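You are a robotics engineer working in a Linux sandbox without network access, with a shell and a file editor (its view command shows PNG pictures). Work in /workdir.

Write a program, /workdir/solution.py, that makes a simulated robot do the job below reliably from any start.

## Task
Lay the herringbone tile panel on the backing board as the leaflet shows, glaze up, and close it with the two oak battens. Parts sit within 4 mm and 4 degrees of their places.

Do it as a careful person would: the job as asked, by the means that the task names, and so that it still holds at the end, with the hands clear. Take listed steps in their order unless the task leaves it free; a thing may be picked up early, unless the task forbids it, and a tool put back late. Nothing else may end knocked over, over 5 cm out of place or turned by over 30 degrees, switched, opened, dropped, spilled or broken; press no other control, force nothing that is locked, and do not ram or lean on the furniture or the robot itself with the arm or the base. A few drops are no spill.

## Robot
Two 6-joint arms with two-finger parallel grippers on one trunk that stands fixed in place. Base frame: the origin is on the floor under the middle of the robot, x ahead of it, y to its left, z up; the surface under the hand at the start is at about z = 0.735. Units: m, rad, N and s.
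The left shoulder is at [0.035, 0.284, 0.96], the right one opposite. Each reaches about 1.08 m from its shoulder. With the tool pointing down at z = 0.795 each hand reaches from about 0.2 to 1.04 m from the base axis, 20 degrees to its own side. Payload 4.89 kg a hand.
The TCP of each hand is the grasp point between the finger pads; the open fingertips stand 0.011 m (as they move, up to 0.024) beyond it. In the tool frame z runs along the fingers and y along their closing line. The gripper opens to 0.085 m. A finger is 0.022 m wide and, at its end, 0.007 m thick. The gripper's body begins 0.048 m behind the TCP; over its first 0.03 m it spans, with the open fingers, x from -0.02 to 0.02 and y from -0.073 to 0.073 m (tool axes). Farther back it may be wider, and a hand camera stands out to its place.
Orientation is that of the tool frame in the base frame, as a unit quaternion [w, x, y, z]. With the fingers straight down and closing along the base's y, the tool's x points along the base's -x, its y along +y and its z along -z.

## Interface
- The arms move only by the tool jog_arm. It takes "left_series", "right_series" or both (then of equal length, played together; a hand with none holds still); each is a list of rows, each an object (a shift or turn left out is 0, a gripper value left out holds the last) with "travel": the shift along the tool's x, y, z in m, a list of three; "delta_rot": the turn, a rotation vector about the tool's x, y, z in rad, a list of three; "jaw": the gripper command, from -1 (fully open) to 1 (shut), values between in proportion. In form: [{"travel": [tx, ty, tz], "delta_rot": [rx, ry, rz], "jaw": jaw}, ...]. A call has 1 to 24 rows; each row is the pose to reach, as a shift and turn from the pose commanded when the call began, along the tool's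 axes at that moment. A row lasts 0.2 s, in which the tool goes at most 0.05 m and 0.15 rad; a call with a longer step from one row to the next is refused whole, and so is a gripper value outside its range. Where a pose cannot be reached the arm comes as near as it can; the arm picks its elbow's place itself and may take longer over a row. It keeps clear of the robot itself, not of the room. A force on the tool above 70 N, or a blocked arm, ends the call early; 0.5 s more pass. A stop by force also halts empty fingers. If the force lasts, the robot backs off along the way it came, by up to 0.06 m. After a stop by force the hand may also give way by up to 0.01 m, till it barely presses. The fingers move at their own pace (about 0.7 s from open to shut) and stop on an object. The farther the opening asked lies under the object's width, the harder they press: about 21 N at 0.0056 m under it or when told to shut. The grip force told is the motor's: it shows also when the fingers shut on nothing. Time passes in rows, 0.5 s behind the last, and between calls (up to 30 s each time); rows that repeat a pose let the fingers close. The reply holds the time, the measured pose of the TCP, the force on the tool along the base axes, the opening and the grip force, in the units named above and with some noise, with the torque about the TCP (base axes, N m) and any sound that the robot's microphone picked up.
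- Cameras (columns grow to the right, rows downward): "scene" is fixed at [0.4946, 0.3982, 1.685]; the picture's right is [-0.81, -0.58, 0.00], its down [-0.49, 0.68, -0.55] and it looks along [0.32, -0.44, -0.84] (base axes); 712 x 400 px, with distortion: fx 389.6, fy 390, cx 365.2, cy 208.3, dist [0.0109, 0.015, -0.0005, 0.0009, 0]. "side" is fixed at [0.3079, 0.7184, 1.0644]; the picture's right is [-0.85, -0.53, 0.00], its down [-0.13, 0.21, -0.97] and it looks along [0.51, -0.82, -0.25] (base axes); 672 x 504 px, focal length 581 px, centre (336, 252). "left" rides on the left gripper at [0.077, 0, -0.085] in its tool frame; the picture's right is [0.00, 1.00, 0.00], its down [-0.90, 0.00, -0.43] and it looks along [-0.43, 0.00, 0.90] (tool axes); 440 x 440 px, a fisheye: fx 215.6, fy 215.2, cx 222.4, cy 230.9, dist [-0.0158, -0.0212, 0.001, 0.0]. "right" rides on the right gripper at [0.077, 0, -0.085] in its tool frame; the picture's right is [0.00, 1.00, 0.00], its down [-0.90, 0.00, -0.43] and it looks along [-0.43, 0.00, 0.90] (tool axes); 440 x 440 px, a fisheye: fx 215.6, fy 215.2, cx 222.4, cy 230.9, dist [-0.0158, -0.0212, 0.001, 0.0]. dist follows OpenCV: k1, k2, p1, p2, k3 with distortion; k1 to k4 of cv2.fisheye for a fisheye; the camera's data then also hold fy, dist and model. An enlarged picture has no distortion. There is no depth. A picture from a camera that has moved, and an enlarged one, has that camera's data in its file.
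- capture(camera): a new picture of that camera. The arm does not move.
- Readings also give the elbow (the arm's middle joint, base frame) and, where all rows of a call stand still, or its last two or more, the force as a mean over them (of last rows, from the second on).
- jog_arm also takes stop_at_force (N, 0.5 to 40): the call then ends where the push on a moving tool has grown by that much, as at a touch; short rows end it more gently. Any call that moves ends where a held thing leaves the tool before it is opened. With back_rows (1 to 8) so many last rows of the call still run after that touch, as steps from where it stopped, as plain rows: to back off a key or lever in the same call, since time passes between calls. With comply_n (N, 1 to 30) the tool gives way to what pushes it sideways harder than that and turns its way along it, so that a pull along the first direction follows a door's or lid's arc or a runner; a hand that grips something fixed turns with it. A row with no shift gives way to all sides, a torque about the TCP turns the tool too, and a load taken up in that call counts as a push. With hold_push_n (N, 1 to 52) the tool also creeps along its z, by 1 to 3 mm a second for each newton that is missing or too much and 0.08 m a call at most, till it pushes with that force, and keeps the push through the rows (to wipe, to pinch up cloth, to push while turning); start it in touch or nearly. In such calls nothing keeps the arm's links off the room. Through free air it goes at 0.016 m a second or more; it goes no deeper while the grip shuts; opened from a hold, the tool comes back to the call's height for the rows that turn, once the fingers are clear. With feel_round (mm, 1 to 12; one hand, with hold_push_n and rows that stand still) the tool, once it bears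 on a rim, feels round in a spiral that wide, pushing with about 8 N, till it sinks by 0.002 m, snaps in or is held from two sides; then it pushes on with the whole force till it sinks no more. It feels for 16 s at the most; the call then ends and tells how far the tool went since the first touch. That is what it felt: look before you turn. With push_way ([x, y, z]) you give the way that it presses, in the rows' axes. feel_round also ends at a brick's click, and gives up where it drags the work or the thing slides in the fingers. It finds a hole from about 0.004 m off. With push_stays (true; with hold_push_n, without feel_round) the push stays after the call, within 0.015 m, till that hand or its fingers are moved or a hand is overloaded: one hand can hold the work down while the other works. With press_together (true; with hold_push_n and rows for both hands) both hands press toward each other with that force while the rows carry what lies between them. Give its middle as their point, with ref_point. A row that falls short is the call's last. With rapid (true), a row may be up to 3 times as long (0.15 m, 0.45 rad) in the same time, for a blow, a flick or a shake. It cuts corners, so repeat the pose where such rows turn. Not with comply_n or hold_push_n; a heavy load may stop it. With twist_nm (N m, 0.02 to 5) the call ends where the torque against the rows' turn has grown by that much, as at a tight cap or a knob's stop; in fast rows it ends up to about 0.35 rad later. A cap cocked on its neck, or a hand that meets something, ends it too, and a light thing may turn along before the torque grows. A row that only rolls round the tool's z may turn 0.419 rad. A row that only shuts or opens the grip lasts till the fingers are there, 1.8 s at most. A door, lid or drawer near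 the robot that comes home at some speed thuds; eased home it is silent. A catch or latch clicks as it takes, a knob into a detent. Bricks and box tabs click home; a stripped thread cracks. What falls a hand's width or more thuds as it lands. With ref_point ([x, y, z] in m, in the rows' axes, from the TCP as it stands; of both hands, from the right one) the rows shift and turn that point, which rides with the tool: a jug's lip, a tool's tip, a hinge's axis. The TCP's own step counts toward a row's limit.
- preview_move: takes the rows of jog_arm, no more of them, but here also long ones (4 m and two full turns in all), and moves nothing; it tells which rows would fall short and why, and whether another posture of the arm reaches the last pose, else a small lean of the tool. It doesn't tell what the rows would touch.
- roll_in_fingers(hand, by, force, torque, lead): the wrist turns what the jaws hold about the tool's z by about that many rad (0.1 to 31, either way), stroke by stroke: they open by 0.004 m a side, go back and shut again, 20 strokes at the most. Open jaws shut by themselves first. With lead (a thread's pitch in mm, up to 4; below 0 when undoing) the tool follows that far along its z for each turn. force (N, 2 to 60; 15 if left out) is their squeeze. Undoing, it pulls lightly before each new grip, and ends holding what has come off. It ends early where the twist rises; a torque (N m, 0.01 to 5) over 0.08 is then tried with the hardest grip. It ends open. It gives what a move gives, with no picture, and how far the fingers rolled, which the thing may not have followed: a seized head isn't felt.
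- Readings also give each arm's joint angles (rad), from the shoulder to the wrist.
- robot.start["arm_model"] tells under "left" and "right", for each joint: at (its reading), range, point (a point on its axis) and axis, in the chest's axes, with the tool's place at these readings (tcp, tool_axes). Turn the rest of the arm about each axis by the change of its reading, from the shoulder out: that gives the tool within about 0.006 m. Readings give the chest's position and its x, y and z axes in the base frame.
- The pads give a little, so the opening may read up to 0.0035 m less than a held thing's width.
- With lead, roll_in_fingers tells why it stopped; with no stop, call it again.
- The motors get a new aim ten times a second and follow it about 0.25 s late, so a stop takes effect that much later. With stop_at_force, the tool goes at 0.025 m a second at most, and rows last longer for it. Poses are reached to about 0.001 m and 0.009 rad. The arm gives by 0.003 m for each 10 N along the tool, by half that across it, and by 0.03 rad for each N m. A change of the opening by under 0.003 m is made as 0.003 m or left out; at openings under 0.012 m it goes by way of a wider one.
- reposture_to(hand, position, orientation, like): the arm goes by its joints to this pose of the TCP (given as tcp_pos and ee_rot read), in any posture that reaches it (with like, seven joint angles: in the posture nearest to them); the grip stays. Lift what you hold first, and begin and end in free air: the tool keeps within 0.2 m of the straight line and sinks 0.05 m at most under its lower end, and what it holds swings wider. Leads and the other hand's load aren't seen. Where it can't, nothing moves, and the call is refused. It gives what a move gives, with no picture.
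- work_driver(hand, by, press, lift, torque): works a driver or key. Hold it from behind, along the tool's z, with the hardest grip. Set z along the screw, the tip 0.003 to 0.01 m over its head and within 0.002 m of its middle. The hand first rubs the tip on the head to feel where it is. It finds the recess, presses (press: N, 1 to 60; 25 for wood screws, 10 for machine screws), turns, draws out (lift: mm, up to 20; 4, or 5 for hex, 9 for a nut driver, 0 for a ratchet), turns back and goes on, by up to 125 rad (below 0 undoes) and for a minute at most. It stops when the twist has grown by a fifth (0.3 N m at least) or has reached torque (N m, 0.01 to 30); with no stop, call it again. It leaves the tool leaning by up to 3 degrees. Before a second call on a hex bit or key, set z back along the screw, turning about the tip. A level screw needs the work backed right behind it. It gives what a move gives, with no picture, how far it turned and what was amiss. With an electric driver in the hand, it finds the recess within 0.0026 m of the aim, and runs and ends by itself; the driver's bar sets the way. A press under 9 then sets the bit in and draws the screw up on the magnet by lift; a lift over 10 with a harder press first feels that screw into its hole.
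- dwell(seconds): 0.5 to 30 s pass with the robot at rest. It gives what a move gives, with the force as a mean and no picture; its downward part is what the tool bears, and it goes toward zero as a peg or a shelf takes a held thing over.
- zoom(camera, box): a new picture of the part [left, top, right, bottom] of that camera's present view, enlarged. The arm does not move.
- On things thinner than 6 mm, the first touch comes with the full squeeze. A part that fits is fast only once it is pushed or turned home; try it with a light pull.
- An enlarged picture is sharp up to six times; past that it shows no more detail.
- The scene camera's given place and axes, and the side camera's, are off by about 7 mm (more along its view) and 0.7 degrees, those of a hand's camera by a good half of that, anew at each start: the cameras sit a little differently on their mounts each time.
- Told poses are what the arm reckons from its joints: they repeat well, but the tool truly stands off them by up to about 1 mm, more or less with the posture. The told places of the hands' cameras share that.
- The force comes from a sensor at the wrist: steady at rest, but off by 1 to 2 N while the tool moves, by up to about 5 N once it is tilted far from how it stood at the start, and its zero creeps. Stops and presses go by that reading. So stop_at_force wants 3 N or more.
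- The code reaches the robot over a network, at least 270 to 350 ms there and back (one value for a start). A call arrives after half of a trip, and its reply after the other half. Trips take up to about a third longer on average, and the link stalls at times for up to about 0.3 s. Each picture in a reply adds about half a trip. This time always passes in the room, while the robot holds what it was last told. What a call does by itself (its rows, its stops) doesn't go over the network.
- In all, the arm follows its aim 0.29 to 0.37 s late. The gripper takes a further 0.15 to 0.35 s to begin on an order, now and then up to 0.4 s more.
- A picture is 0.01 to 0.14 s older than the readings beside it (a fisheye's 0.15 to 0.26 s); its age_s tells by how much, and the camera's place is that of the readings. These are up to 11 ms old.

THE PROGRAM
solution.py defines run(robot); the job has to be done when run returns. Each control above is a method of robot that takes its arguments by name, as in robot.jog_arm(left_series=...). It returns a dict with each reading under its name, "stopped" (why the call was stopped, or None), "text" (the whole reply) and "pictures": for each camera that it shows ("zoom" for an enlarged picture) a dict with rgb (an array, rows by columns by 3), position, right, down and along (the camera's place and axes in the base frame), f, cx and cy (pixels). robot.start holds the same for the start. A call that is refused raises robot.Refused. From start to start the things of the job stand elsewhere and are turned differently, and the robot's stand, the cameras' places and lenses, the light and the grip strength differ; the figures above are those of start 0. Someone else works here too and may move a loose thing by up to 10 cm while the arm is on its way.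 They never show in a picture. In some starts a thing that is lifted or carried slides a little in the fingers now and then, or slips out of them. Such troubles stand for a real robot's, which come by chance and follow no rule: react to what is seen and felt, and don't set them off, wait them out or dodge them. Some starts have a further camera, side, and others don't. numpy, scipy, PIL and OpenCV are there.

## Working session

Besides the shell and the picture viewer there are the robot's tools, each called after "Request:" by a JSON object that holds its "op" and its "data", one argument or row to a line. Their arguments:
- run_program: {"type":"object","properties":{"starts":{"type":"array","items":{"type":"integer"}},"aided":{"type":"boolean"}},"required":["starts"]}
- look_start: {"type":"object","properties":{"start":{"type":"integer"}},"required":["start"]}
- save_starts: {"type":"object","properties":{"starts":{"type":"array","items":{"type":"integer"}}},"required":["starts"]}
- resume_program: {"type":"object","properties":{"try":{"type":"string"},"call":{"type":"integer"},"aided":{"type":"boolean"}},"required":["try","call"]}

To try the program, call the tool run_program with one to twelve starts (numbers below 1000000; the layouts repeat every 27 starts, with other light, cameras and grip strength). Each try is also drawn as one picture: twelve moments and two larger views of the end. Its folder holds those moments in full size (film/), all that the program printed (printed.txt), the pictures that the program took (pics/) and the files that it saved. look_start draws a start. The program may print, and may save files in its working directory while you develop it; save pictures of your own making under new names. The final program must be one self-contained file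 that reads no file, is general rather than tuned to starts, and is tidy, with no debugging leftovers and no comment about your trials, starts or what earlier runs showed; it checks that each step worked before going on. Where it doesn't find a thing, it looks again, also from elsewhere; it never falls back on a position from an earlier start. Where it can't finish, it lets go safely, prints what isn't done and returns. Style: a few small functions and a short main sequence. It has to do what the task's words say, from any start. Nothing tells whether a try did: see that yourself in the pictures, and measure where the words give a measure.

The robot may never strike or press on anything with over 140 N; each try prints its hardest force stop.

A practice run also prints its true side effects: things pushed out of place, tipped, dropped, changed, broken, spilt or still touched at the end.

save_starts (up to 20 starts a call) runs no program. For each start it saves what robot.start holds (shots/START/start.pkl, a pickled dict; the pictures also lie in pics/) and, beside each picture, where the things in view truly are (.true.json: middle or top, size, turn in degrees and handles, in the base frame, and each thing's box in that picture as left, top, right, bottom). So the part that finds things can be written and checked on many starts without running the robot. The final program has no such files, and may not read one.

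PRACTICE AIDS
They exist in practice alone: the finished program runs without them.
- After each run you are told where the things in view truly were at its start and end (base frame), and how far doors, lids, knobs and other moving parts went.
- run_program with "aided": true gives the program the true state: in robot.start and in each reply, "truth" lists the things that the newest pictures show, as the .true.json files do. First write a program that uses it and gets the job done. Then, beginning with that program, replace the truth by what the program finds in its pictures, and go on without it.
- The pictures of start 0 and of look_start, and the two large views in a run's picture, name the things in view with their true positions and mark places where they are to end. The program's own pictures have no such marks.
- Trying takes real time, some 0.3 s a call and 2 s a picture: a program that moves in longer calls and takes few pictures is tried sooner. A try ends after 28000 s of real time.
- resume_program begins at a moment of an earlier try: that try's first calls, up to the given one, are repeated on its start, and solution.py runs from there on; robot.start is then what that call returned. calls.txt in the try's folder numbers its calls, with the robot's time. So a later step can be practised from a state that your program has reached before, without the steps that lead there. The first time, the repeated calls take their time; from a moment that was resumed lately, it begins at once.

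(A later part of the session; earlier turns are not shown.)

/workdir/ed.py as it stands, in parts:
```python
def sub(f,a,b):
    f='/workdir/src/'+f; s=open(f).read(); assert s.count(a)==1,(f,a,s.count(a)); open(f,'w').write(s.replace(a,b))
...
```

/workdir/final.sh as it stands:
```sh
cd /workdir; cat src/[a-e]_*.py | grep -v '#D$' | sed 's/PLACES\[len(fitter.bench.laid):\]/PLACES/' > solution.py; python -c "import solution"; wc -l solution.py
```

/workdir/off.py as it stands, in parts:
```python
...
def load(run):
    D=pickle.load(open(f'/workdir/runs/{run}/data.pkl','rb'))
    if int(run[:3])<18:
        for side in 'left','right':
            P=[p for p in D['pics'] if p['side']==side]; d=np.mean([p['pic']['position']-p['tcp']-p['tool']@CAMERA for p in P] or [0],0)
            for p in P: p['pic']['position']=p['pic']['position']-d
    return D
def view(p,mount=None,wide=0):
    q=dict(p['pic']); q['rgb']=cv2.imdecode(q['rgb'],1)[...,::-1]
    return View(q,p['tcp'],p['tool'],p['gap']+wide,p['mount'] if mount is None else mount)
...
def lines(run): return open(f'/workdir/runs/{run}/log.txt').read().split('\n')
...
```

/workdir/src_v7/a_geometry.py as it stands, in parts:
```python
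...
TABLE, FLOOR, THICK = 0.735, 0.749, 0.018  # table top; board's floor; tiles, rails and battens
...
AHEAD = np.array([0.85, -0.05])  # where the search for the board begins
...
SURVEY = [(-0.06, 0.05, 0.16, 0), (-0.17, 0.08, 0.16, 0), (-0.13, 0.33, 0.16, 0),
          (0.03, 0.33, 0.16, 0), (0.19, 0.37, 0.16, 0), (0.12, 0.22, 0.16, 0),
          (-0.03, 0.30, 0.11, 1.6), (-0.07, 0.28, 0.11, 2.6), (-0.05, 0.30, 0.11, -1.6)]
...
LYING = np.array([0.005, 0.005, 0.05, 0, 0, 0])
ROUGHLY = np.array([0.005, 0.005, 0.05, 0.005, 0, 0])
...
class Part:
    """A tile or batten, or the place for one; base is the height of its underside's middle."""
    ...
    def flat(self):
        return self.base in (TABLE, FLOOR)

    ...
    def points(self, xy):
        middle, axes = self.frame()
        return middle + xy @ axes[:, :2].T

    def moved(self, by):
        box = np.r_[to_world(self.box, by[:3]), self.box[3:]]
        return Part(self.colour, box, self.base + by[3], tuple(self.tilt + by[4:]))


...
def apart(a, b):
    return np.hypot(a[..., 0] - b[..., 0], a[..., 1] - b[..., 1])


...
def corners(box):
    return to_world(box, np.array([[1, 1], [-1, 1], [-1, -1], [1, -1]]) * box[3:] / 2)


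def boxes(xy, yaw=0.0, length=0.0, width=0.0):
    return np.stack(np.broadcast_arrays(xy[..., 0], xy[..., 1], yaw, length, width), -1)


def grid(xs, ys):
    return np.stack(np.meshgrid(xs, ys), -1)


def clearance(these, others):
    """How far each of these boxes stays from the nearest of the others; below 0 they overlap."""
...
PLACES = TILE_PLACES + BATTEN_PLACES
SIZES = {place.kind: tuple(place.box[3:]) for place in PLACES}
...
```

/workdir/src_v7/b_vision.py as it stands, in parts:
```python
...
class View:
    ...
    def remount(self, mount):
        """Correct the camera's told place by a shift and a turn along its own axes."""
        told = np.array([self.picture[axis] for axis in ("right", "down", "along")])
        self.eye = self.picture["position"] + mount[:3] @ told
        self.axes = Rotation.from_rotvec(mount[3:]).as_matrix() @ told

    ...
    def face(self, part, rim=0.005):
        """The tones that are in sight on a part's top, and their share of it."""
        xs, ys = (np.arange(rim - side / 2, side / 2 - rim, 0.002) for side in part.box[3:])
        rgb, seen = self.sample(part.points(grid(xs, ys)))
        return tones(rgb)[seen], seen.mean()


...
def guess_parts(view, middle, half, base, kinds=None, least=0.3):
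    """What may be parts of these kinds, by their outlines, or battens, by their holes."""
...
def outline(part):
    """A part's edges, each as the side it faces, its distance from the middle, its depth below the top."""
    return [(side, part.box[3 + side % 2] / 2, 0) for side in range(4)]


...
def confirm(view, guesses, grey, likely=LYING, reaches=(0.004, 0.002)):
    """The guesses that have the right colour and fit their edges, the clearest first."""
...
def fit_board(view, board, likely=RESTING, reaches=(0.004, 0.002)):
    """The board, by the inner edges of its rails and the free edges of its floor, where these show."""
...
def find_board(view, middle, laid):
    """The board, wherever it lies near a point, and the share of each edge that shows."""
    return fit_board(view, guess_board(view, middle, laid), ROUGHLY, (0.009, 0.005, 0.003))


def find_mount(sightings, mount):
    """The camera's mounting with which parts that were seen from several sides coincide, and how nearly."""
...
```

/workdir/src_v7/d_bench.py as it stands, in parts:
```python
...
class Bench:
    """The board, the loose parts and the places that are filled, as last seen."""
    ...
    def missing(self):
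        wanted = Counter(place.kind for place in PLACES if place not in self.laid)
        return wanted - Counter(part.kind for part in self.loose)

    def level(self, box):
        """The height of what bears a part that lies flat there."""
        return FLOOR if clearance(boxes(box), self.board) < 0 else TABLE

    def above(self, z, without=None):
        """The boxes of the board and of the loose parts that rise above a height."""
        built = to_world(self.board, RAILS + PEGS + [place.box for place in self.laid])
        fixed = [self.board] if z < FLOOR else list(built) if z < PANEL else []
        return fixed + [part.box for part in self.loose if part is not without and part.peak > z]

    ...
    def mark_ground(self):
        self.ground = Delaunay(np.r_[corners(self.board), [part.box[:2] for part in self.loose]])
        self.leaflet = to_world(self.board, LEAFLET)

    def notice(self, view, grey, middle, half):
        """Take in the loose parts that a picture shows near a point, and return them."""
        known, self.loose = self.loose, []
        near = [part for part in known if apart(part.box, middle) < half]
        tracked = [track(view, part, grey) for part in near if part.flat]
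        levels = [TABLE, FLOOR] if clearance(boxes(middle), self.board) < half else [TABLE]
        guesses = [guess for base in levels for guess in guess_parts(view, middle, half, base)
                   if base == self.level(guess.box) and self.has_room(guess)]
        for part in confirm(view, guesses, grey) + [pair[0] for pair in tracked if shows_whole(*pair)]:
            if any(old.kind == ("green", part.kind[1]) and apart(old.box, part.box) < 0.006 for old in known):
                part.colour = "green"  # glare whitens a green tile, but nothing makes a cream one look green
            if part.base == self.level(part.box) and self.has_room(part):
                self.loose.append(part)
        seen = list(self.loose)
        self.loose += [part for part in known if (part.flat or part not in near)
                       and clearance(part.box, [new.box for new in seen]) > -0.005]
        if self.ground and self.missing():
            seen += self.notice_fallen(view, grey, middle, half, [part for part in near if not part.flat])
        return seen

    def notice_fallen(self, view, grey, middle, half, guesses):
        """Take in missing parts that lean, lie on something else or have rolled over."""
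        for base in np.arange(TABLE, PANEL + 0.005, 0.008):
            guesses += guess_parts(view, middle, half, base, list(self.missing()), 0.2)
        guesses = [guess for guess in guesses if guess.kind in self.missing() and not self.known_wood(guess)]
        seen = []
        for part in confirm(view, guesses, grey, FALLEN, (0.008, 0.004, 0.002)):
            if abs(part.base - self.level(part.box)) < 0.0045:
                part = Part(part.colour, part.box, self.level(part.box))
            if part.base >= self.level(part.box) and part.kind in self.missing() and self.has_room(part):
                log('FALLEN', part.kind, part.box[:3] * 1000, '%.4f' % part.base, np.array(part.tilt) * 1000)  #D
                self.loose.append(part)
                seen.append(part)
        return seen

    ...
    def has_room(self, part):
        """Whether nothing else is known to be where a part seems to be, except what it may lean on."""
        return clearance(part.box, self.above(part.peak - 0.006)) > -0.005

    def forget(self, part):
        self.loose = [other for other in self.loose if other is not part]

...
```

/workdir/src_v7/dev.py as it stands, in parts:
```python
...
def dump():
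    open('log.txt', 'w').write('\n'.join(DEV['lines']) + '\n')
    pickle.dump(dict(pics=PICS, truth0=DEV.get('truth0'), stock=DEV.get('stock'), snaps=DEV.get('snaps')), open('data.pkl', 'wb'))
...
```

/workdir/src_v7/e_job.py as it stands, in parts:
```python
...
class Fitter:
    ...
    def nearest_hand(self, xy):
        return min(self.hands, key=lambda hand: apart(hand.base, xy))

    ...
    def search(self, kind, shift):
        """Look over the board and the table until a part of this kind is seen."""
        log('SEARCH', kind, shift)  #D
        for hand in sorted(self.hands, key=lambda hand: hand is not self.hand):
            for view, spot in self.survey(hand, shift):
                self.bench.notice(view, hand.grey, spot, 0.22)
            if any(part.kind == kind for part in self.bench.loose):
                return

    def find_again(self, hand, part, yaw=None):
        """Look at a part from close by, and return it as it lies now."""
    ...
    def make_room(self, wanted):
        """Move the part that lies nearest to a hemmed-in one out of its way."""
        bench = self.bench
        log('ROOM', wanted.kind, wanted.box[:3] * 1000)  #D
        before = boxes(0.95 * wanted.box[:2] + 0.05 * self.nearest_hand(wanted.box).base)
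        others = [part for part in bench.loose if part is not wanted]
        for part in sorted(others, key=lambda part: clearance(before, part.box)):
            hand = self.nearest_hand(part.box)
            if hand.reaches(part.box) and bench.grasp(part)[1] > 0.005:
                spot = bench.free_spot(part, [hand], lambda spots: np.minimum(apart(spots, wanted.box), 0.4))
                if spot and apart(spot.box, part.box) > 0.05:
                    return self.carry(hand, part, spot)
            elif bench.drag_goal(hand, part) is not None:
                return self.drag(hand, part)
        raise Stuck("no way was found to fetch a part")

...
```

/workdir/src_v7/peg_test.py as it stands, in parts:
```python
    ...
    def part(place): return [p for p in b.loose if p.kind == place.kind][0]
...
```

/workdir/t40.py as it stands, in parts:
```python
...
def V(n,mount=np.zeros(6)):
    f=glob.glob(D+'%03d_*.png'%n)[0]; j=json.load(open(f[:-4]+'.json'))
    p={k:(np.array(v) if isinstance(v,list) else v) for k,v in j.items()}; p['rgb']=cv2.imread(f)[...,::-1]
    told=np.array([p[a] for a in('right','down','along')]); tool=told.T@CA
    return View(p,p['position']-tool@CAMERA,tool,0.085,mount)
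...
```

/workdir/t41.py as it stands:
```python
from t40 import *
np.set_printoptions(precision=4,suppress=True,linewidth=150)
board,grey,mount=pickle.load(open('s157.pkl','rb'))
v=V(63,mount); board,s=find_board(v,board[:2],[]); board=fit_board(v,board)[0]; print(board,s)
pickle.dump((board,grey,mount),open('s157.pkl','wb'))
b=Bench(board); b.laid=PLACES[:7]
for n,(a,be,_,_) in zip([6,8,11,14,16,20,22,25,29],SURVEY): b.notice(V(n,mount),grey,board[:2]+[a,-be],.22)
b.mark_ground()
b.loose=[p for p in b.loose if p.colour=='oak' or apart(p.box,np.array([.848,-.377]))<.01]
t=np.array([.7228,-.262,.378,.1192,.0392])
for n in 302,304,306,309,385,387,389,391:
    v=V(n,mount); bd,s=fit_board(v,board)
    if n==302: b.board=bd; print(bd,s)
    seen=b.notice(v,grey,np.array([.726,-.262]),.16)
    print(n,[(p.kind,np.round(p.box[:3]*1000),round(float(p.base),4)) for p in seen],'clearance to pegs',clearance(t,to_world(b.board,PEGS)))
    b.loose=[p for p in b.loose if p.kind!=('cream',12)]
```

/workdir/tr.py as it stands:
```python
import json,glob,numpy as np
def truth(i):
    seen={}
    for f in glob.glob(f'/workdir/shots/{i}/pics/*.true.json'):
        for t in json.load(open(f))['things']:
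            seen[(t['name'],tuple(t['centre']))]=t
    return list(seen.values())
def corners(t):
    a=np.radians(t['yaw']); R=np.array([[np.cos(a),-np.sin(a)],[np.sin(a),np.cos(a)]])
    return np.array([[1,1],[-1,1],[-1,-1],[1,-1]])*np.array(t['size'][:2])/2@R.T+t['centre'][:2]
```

View /workdir/v/ends_024.png

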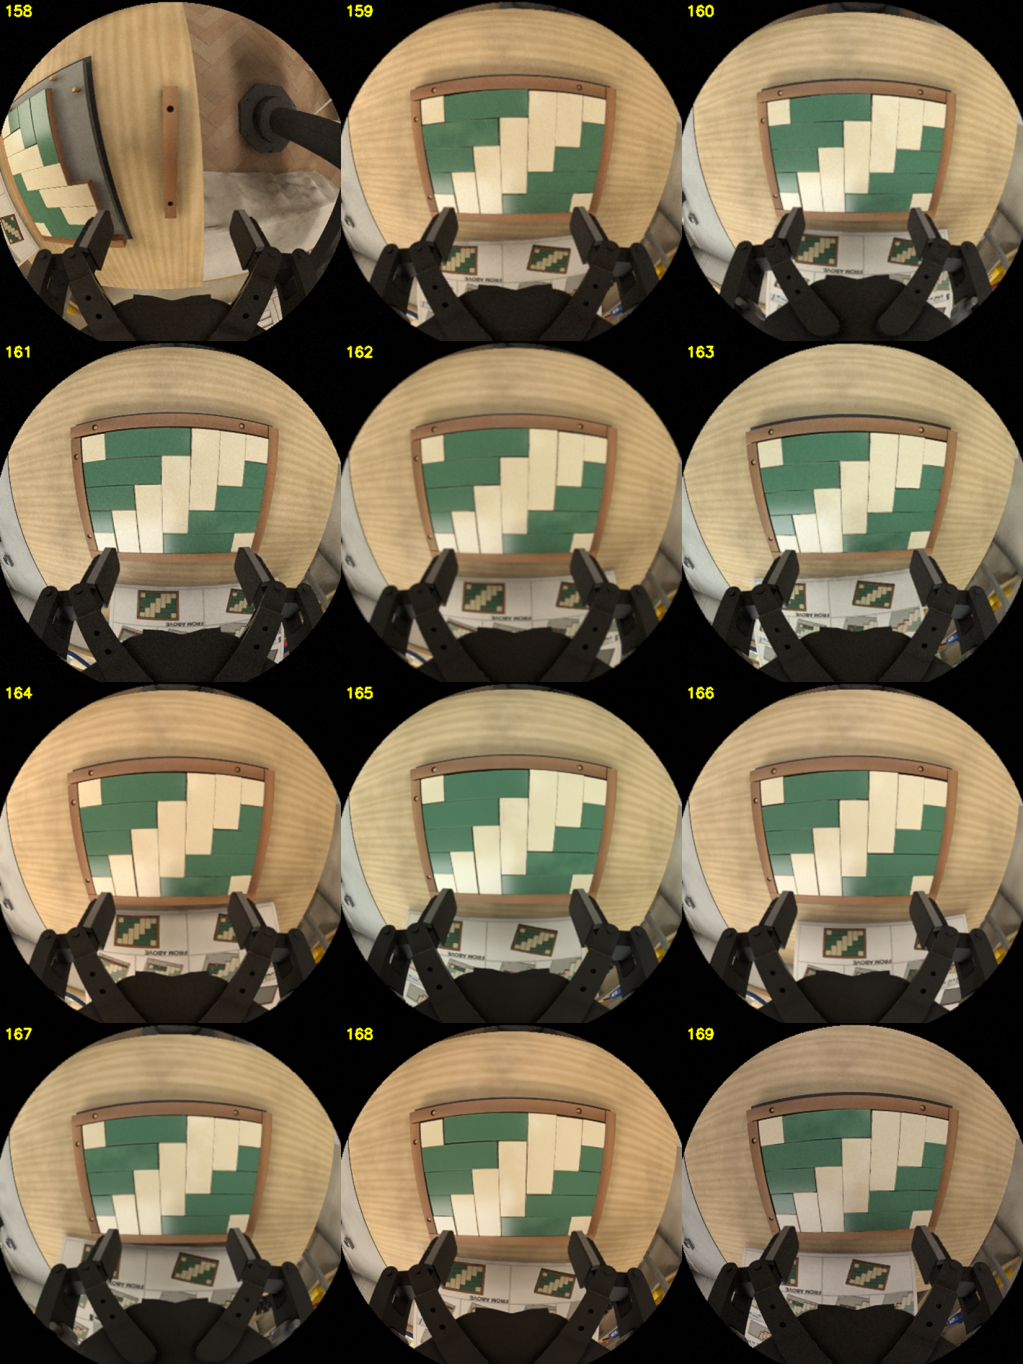

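View /workdir/v/f158.png

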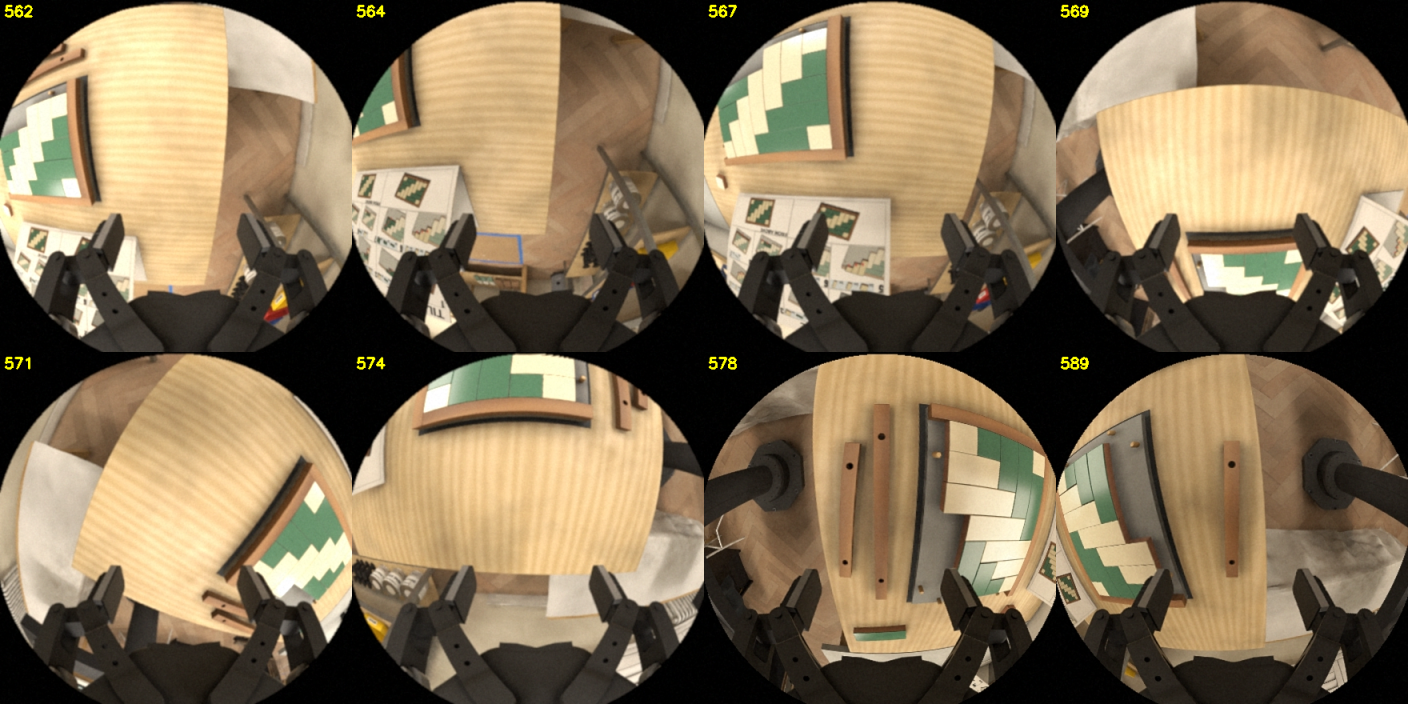

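```bash
cd /workdir; cat > t42.py <<'E'
import t40
from t40 import *
np.set_printoptions(precision=4,suppress=True,linewidth=150)
t40.D='runs/024_start158/pics/'
R=[6,8,11,13,15,20,23,25,29]; L=[33,36,38,41,43,47,49,52,56]
def cal(ns,board,sign):
    views=[(V(n),board[:2]+[a,sign*b]) for n,(a,b,_,_) in zip(ns,SURVEY)]
    grey=np.median(views[0][0].face(Part('board',board,FLOOR-THICK),0.04)[0],0); mount=np.zeros(6)
    for likely in ROUGHLY,LYING:
        s=[(v,p) for v,spot in views for p in confirm(v,guess_parts(v,spot,0.22,TABLE),grey,likely)]
        mount,sc=find_mount(s,mount)
        for v,_ in views: v.remount(mount)
    return views,grey,mount
show=lambda ps:[(p.kind,*np.round(p.box[:2]*1000).astype(int).tolist(),round(float(p.base),4)) for p in ps]
if __name__=='__main__':
    v0=V(3); board=fit_board(v0,find_board(v0,AHEAD,[])[0])[0]
    vr,gr,mr=cal(R,board,-1); vl,gl,ml=cal(L,board,1)
    v=V(59,ml); board=fit_board(v,find_board(v,board[:2],[])[0])[0]; print(board)
    b=Bench(board); T=np.array([.671,-.319])
    for views,g in (vr,gr),(vl,gl):
        for v,spot in views:
            seen=b.notice(v,g,spot,.22); print('   ',show([p for p in seen if apart(p.box,T)<.03]),end='')
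    print('\n',b.missing(),show(b.loose))
    b.mark_ground(); pickle.dump((board,gr,mr,gl,ml,[(p.colour,p.box,p.base) for p in b.loose]),open('s158.pkl','wb'))
    fs=sorted(glob.glob(t40.D+'*.png')); print([f.split('/')[-1][:5] for f in fs[24:]])
E
python t42.py
```

```text
[ 0.85   -0.0443  0.001   0.24    0.32  ]
    []    [(('green', 12), 670, -320, 0.735)]    [(('green', 12), 670, -320, 0.735)]    []    []    []    [(('green', 12), 670, -320, 0.735)]    [(('green', 12), 670, -320, 0.735)]    [(('green', 12), 670, -321, 0.735)]    []    []    []    []    []    []    []    []    []
 Counter() [(('cream', 12), 689, 162, 0.735), (('green', 12), 839, 169, 0.735), (('cream', 12), 663, 229, 0.735), (('green', 8), 803, 310, 0.735), (('green', 4), 799, 240, 0.735), (('cream', 4), 983, 284, 0.735), (('green', 12), 657, 302, 0.735), (('cream', 8), 1027, 193, 0.735), (('oak', 30), 674, -35, 0.735), (('oak', 20), 628, -36, 0.735), (('green', 12), 670, -321, 0.735), (('cream', 12), 687, -256, 0.735), (('green', 8), 807, -316, 0.735), (('cream', 8), 816, -250, 0.735), (('cream', 4), 780, -400, 0.735), (('cream', 4), 955, -271, 0.735), (('green', 12), 642, -443, 0.735), (('green', 4), 958, -346, 0.735), (('cream', 4), 1029, -305, 0.735)]
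['065_r', '073_r', '084_l', '092_l', '099_l', '107_l', '115_l', '123_l', '127_r', '134_r', '140_r', '148_r', '156_r', '164_r', '167_l', '174_l', '181_l', '188_l', '190_l', '197_l', '203_l', '211_l', '213_l', '220_l', '226_l', '234_l', '237_r', '244_r', '246_r', '253_r', '260_r', '267_r', '269_r', '276_r', '282_r', '289_r', '291_r', '298_r', '304_r', '312_r', '314_r', '320_r', '327_r', '334_r', '341_r', '343_r', '350_r', '356_r', '363_r', '368_l', '375_l', '377_l', '384_l', '392_r', '398_r', '405_r', '412_r', '419_r', '424_l', '432_l', '434_l', '440_l', '449_r', '455_r', '461_r', '468_r', '471_r', '473_r', '480_r', '486_r', '493_r', '495_r', '502_r', '508_r', '515_r', '519_l', '526_l', '532_l', '539_l', '546_l', '554_l', '556_l', '558_l', '560_l', '562_l', '564_l', '567_l', '569_l', '571_l', '574_l', '578_r', '589_r']
```

```bash
cd /workdir; cat > t43.py <<'E'
from t42 import *
board,gr,mr,gl,ml,loose=pickle.load(open('s158.pkl','rb')); T=np.array([.671,-.319])
def bench(laid=0):
    b=Bench(board); b.loose=[Part(c,x.copy(),z) for c,x,z in loose]; b.mark_ground(); b.laid=PLACES[:laid]; return b
if __name__=='__main__':
  for f in sorted(glob.glob(t40.D+'*right.png'))[11:]:
    n=int(f.split('/')[-1][:3]); v=V(n,mr); tip=v.tcp[:2]
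    if apart(tip,T)>.17: continue
    b=bench(); seen=b.notice(v,gr,tip,.13)
    print(n,np.round(v.tcp*1000),show([p for p in b.loose if apart(p.box,T)<.05]),'seen' if any(apart(p.box,T)<.05 for p in seen) else '')
  for n,(a,be,_,_) in zip([554,556,558,560,562,564,567,569,571,574][-9:],SURVEY):
    b=bench(15); b.loose=[p for p in b.loose if p.colour=='oak' or apart(p.box,np.array([1.029,-.305]))<.01]
    print(n,[(s,p.tilt) for p in b.notice(V(n,ml),gl,board[:2]+[a,be],.22) for s in show([p]) if p.colour!='oak'])
E
python t43.py
```

```text
65 [ 780. -400.  858.] [(('green', 12), 670, -321, 0.735)] 
73 [ 637. -204.  811.] [(('green', 12), 670, -321, 0.735)] 
127 [ 642. -443.  857.] [(('green', 12), 670, -320, 0.735)] seen
269 [ 816. -250.  857.] [(('green', 12), 670, -321, 0.735)] 
314 [ 688. -258.  858.] [(('green', 12), 670, -320, 0.735)] seen
495 [ 807. -316.  857.] [(('green', 8), 690, -319, 0.735)] seen
556 [((('green', 12), 806, -120, 0.7609), (np.float64(0.039417201192906495), np.float64(0.12615469448905794)))]
558 []
560 []
562 [((('green', 12), 803, 100, 0.7782), (np.float64(-0.004477987986473489), np.float64(0.13842255566711745)))]
564 []
567 [((('green', 12), 853, 40, 0.754), (np.float64(-0.060934470503572605), np.float64(0.030912126523777228)))]
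569 []
571 [((('green', 12), 889, 47, 0.7595), (np.float64(-0.038651809635868214), np.float64(-0.021127675479973004)))]
574 []
```

```bash
cd /workdir
python - <<'E'
from ed import sub
sub('a_geometry.py','''    def moved(self, by):''','''    def has_stretch(self, other):
        """Whether the other is shorter and lies within its outline."""
        return other.box[3] < self.box[3] and clearance(boxes(corners(other.box)), self.box).max() < 0.004

    def moved(self, by):''')
sub('d_bench.py','''            if part.base == self.level(part.box) and self.has_room(part):
                self.loose.append(part)
        seen = list''','''            whole = not any(old.has_stretch(part) for old in known)
            if whole and part.base == self.level(part.box) and self.has_room(part):
                self.loose.append(part)
        seen = list''')
sub('d_bench.py','''            if part.base >= self.level(part.box) and part.kind in self.missing() and self.has_room(part):''',
'''            if part.kind in self.missing() and self.has_room(part) and self.bears(part):''')
sub('d_bench.py','''    def forget(self, part):''','''    def bears(self, part):
        """Whether a part rests on what is known to be under it, being neither sunk in nor afloat."""
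        spread = grid(*(np.linspace(-side / 2, side / 2, 7) for side in part.box[3:]))
        underside = part.points(spread.reshape(-1, 2)) - [0, 0, THICK]
        sunk = any(clearance(boxes(point), self.above(point[2] + 0.004)) < -0.004 for point in underside)
        touches = any(point[2] < TABLE + 0.006 or clearance(boxes(point), self.above(point[2] - 0.006)) < 0.003
                      for point in underside)
        return part.base >= self.level(part.box) and touches and not sunk

    def forget(self, part):''')
sub('e_job.py','''"""Look over the board and the table until a part of this kind is seen."""''','''"""Look over the board and the table until a part of this kind is seen lying flat."""''')
sub('e_job.py','''            if any(part.kind == kind for part in self.bench.loose):''','''            if any(part.kind == kind and part.flat for part in self.bench.loose):''')
sub('e_job.py','''        """Move the part that lies nearest to a hemmed-in one out of its way."""
        bench = self.bench
''','''        """Make sure of a hemmed-in part, and move the one that lies nearest to it out of its way."""
        bench, wanted = self.bench, self.find_again(self.nearest_hand(wanted.box), wanted)
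''')
E
python t43.py 2>&1 | tail -10 | cut -c1-160; python t41.py | cut -c1-70 | tail -8; grep -h FALLEN runs/01[6-9]*/log.txt runs/02[23]*/log.txt | wc -l; grep FALLEN runs/01[89]*/log.txt runs/022*/log.txt | cut -c6-130 | head -30
```

```text
495 [ 807. -316.  857.] [(('green', 12), 670, -321, 0.735)] 
556 []
558 []
560 []
562 []
564 []
567 []
569 []
571 []
574 []
302 [(('cream', 12), array([ 723., -262.,  376.]), 0.751)] clearance t
304 [(('cream', 12), array([ 723., -262.,  379.]), 0.7509)] clearance 
306 [(('cream', 12), array([ 722., -262.,  377.]), 0.7501)] clearance 
309 [(('cream', 12), array([ 722., -262.,  380.]), 0.7506)] clearance 
385 [(('cream', 12), array([ 723., -262.,  377.]), 0.751)] clearance t
387 [(('cream', 12), array([ 722., -262.,  374.]), 0.7504)] clearance 
389 [(('cream', 12), array([ 722., -263.,  384.]), 0.7512)] clearance 
391 [(('cream', 12), array([ 722., -262.,  373.]), 0.7509)] clearance 
18
018_start119/log.txt: 131.7 c46 FALLEN ('green', 12) [729.6 351.4   6.4] 0.7463 [-10.4 155.2]
018_start121/log.txt: 824.5 c376 FALLEN ('green', 8) [ 817.6 -266.3  -26.3] 0.7490 [ 63.7 226.2]
019_start124/log.txt: 194.8 c69 FALLEN ('green', 12) [807.4 223.3  78.4] 0.7430 [-99.8 248.7]
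019_start124/log.txt: 542.8 c233 FALLEN ('green', 12) [ 698.5 -287.4   -3.4] 0.7521 [  -3.2 -126.3]
019_start132/log.txt:1097.3 c480 FALLEN ('green', 12) [ 799.3 -226.6 1597.7] 0.7793 [-60.6 249.6]
019_start132/log.txt:1323.2 c572 FALLEN ('oak', 20) [  700.2  -186.6 -2631.5] 0.7569 [170.  141.1]
019_start132/log.txt:1329.4 c574 FALLEN ('oak', 20) [ 683.4 -136.6 1592.3] 0.7453 [-31.1 205.5]
019_start132/log.txt:1335.6 c576 FALLEN ('oak', 20) [ 699.5 -205.7  464.7] 0.7557 [-201.9   97.4]
019_start132/log.txt:1342.3 c578 FALLEN ('oak', 20) [  698.4  -206.  -2694.2] 0.7564 [220.3 124.4]
019_start132/log.txt:1352.3 c582 FALLEN ('oak', 20) [  698.5  -206.  -2677. ] 0.7561 [222.6 312.2]
019_start132/log.txt:1358.1 c584 FALLEN ('oak', 20) [ 683.7 -136.9 1595.8] 0.7435 [-42.8 174.2]
019_start132/log.txt:1363.9 c586 FALLEN ('oak', 20) [  698.4  -206.3 -2679.1] 0.7551 [ 228.5 -158.1]
022_start157/log.txt:1237.2 c572 FALLEN ('oak', 20) [ 719.4 -134.7 2319.7] 0.7622 [143.  -21.1]
022_start157/log.txt:1243.9 c574 FALLEN ('oak', 20) [ 719.4 -134.2 2327.8] 0.7600 [ 147.6 -117.1]
```

```bash
cd /workdir; grep -n -A6 "^def record" src/dev.py | cut -c1-260; nproc; cat > t44.py <<'E'
from off import *
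import re
from multiprocessing import Pool
S.log=lambda *a,**k: None
def bench(s):
    b=Bench(np.array(s['board'])); b.leaflet=np.array(s['leaflet']); b.ground=Delaunay(s['ground']); b.laid=[PLACES[i] for i in s['laid']]
    b.loose=[Part(c,np.array(x),z) for c,x,z in s['loose']]; return b
for run in sorted(glob.glob('runs/01[89]_*')+glob.glob('runs/022*')):
    run=run[5:]; L=lines(run)
    if not any('FALLEN' in l for l in L): continue
    D=load(run); place=None
    for i,l in enumerate(L):
        if ' PLACE ' in l: place=int(l.split('PLACE')[1].split()[0])
        if 'FALLEN' in l and place is not None:
            c=l.split("'")[1]; v=[float(x) for x in re.findall(r'-?\d+\.?\d*',l.split("',")[1])]
            p=Part(c,np.r_[np.array(v[1:4])/1000,SIZES[(c,int(v[0]))]],v[4],tuple(np.array(v[5:7])/1000))
            b=bench(D['snaps'][place]); b.loose=[q for q in b.loose if q.kind!=p.kind]
            nxt=[x.split(maxsplit=2)[2][:60] for x in L[i+1:i+40] if any(w in x for w in('found','MISHAP'))][:1]
            print(run[-3:],place,p.kind,v[1:],'bears',b.bears(p),nxt)
E
python t44.py
```

```text
12:def record(h, picture):
13-    p = dict(picture); p['rgb'] = cv2.imencode('.png', p['rgb'][..., ::-1])[1]
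14-    PICS.append(dict(side=h.side, pic=p, tcp=h.tcp, tool=h.tool, gap=h.gap, mount=h.mount, grey=h.grey, clock=DEV['clock'], truth=DEV['truth'], call=DEV['n']))
15-    log('   pic', len(PICS) - 1)
16-class Spy:
17-    def __init__(s, robot): s._r = robot; s.start = robot.start; s.Refused = robot.Refused; DEV['truth0'] = robot.start.get('truth')
18-    def __getattr__(s, name):
2
119 0 ('green', 12) [729.6, 351.4, 6.4, 0.7463, -10.4, 155.2] bears False ["found ('cream', 4) [-3.4 -7.9] 0.12"]
121 11 ('green', 8) [817.6, -266.3, -26.3, 0.749, 63.7, 226.2] bears False ["found ('cream', 4) [0.1 0.2] 0.08"]
124 0 ('green', 12) [807.4, 223.3, 78.4, 0.743, -99.8, 248.7] bears True ["found ('cream', 4) [ 0.1 -0.2] 0.08"]
124 5 ('green', 12) [698.5, -287.4, -3.4, 0.7521, -3.2, -126.3] bears False ["found ('cream', 4) [-0.  -0.3] 0.08"]
132 15 ('green', 12) [799.3, -226.6, 1597.7, 0.7793, -60.6, 249.6] bears True ["found ('green', 12) [0.2 0.2] 0.08"]
132 17 ('oak', 20) [700.2, -186.6, -2631.5, 0.7569, 170.0, 141.1] bears True ['MISHAP the part is not where it was']
132 17 ('oak', 20) [683.4, -136.6, 1592.3, 0.7453, -31.1, 205.5] bears False ['MISHAP the part is not where it was']
132 17 ('oak', 20) [699.5, -205.7, 464.7, 0.7557, -201.9, 97.4] bears True ['MISHAP the part is not where it was']
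132 17 ('oak', 20) [698.4, -206.0, -2694.2, 0.7564, 220.3, 124.4] bears True ['MISHAP the part is not where it was']
132 17 ('oak', 20) [698.5, -206.0, -2677.0, 0.7561, 222.6, 312.2] bears True ["found ('oak', 20) [-0.1 -0.3] 0.14"]
132 17 ('oak', 20) [683.7, -136.9, 1595.8, 0.7435, -42.8, 174.2] bears False ["found ('oak', 20) [-0.1 -0.3] 0.14"]
132 17 ('oak', 20) [698.4, -206.3, -2679.1, 0.7551, 228.5, -158.1] bears True ["found ('oak', 20) [-0.1 -0.3] 0.14"]
157 17 ('oak', 20) [719.4, -134.7, 2319.7, 0.7622, 143.0, -21.1] bears True ["found ('oak', 20) [-0.   0.5] 0.11"]
157 17 ('oak', 20) [719.4, -134.2, 2327.8, 0.76, 147.6, -117.1] bears True ["found ('oak', 20) [-0.   0.5] 0.11"]
```

```bash
cd /workdir; cat > t45.py <<'E'
from off import *
from multiprocessing import Pool
S.log=lambda *a,**k: None
def one(run):
    D=load(run); s=D['snaps'][0]; b=Bench(np.array(s['board'])); P=[p for p in D['pics'] if p['call']<=s['call']]
    for k,(side,sign) in enumerate((('right',-1),('left',1))):
        Q=[p for p in P if p['side']==side]; Q=Q[1:10] if side=='right' else Q[:9]
        m,g,_=s['hands'][k]
        for p,(a,be,_,_) in zip(Q,SURVEY): b.notice(view(p,np.array(m)),np.array(g),b.board[:2]+[a,sign*be],.22)
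    old=[Part(c,np.array(x),z) for c,x,z in s['loose']]
    return run,len(b.loose),dict(b.missing()),len(old),sum(any(p.kind==q.kind and apart(p.box,q.box)<.002 for q in old) for p in b.loose)
if __name__=='__main__':
    with Pool(2) as pool:
        for r in pool.map(one,[r[5:] for r in sorted(glob.glob('runs/019_*'))]): print(r)
E
OMP_NUM_THREADS=1 timeout 560 python t45.py; python plan_test.py 0 2>&1 | grep -c -i "stuck\|error"; sh final.sh; awk 'length>110' solution.py; diff runs/024_start158/solution.py solution.py; md5sum solution.py; rm -rf src_v8; cp -r src src_v8
```

```text
('019_start122', 19, {}, 19, 19)
('019_start123', 19, {}, 19, 19)
('019_start124', 19, {}, 19, 19)
('019_start125', 19, {}, 19, 19)
('019_start126', 19, {}, 19, 19)
('019_start127', 19, {}, 19, 19)
('019_start128', 19, {}, 19, 19)
('019_start129', 19, {}, 19, 19)
('019_start130', 19, {}, 19, 19)
('019_start131', 19, {}, 19, 19)
('019_start132', 19, {}, 19, 19)
('019_start133', 19, {}, 19, 19)
1
1235 solution.py
        touches = any(point[2] < TABLE + 0.006 or clearance(boxes(point), self.above(point[2] - 0.006)) < 0.003
108a109,112
>     def has_stretch(self, other):
>         """Whether the other is shorter and lies within its outline."""
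>         return other.box[3] < self.box[3] and clearance(boxes(corners(other.box)), self.box).max() < 0.004
> 
662c666,667
<             if part.base == self.level(part.box) and self.has_room(part):
---
>             whole = not any(old.has_stretch(part) for old in known)
>             if whole and part.base == self.level(part.box) and self.has_room(part):
680c685
<             if part.base >= self.level(part.box) and part.kind in self.missing() and self.has_room(part):
---
>             if part.kind in self.missing() and self.has_room(part) and self.bears(part):
694a700,708
>     def bears(self, part):
>         """Whether a part rests on what is known to be under it, being neither sunk in nor afloat."""
>         spread = grid(*(np.linspace(-side / 2, side / 2, 7) for side in part.box[3:]))
>         underside = part.points(spread.reshape(-1, 2)) - [0, 0, THICK]
>         sunk = any(clearance(boxes(point), self.above(point[2] + 0.004)) < -0.004 for point in underside)
>         touches = any(point[2] < TABLE + 0.006 or clearance(boxes(point), self.above(point[2] - 0.006)) < 0.003
>                       for point in underside)
>         return part.base >= self.level(part.box) and touches and not sunk
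> 
866c880
<         """Look over the board and the table until a part of this kind is seen."""
---
>         """Look over the board and the table until a part of this kind is seen lying flat."""
870c884
<             if any(part.kind == kind for part in self.bench.loose):
---
>             if any(part.kind == kind and part.flat for part in self.bench.loose):
1148,1149c1162,1163
<         """Move the part that lies nearest to a hemmed-in one out of its way."""
<         bench = self.bench
---
>         """Make sure of a hemmed-in part, and move the one that lies nearest to it out of its way."""
>         bench, wanted = self.bench, self.find_again(self.nearest_hand(wanted.box), wanted)
b8469fe93e6b00aed37104e11bd9f8d5  solution.py
```

```bash
cd /workdir; python - <<'E'
from ed import sub
sub('d_bench.py','''        sunk = any(clearance(boxes(point), self.above(point[2] + 0.004)) < -0.004 for point in underside)
        touches = any(point[2] < TABLE + 0.006 or clearance(boxes(point), self.above(point[2] - 0.006)) < 0.003
                      for point in underside)
        return part.base >= self.level(part.box) and touches and not sunk
''','''        sunk = any(clearance(boxes(point), self.above(point[2] + 0.004)) < -0.004 for point in underside)
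        touches = any(clearance(boxes(point), self.above(point[2] - 0.006)) < 0.003 for point in underside)
        on_table = underside[:, 2].min() < TABLE + 0.006
        return part.base >= self.level(part.box) and (touches or on_table) and not sunk
''')
E
python plan_test.py 0 2>&1 | grep -i -B4 "stuck\|error" | cut -c1-170; cut -c1-170 plan_test.py | head -40
```

```text
  File "S", line 899, in find_again
  File "S", line 607, in look_at
  File "S", line 563, in travel
  File "S", line 528, in move
AttributeError: type object 'R' has no attribute 'jog_arm'
from off import *
from tr import truth
import pickle
class R: start=pickle.load(open('shots/0/start.pkl','rb'))
class F(Fitter):
    def use(s,h): s.hand=h; return h
    def carry(s,hand,part,goal,from_above=False):
        s.ev.append(hand.side[0].upper() if goal.base==FLOOR else 'h'); s.bench.loose.remove(part); s.bench.loose.append(goal); s.hand=hand
    def drag(s,hand,part): s.ev.append('d'); part.box=s.bench.drag_goal(hand,part)
    def make_room(s,w): s.ev.append('!'); Fitter.make_room(s,w)
    def slide_home(s,part,place):
        d=apart(part.box,s.bench.where(place)); s.ev.append('%d '%(d*100) if d>.025 else ' '); s.bench.loose.remove(part); s.bench.laid.append(place)
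    def peg_on(s,hand,part,place): s.ev.append('P'+hand.side[0]); s.bench.loose.remove(part); s.bench.laid.append(place)
    def search(s,*a): pass
def layout(k,rng):
    T=tparts(truth(k)); ys=np.array([t.box[1] for t in T]); 
    best=max(np.arange(-.245,.06,.05),key=lambda y:clearance(np.r_[.85,y,0,.24,.32],[t.box for t in T]))
    b=Bench(np.r_[.85,best,0,.24,.32]); b.loose=T
    for c,L,W,xr,yr in (('oak',.3,.02,(.62,.71),(-.15,.15)),('oak',.2,.02,(.6,.71),(-.2,.2)),('green',.0392,.0392,(.75,1.05),(.2,.4))):
        for n in range(20000):
            box=np.r_[rng.uniform(*xr),best+rng.uniform(*yr),np.pi/2+rng.normal()*.08 if c=='oak' else rng.uniform(0,3),L,W]
            if clearance(box,[t.box for t in b.loose]+[to_world(b.board,SLAB)])>.018-n*1e-6: break
        b.loose.append(Part(c,box,TABLE))
    b.mark_ground()
    return b
for k in range(27):
    f=F(R); f.bench=layout(k,np.random.default_rng(k+int(sys.argv[1]))); f.ev=[]; t=time.time()
    try:
        for p in TILE_PLACES+BATTEN_PLACES: f.lay(p)
    except Stuck as e: f.ev.append('STUCK '+str(e))
    print('%2d %5.2f %.0fs'%(k,f.bench.board[1],time.time()-t),''.join(f.ev),flush=True)
```

```bash
cd /workdir; sed -i 's/^    def search(s,\*a): pass/    def search(s,*a): pass\n    def find_again(s,hand,part,yaw=None): return part/' plan_test.py; python plan_test.py 0 > v/plan.txt 2>&1; wc -l < v/plan.txt; grep -c -i "stuck\|error" v/plan.txt; python t41.py | tail -8 | grep -c "'cream', 12"; python t43.py | tail -10 | cut -c1-80 | tr '\n' ';'; sh final.sh; awk 'length>110' solution.py; md5sum solution.py; rm -rf src_v8; cp -r src src_v8
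```

```text
27
0
8
495 [ 807. -316.  857.] [(('green', 12), 670, -321, 0.735)] ;556 [];558 [];560 [];562 [];564 [];567 [];569 [];571 [];574 [];1235 solution.py
4b074f47ca43a018fdbd087c31e8265c  solution.py
```

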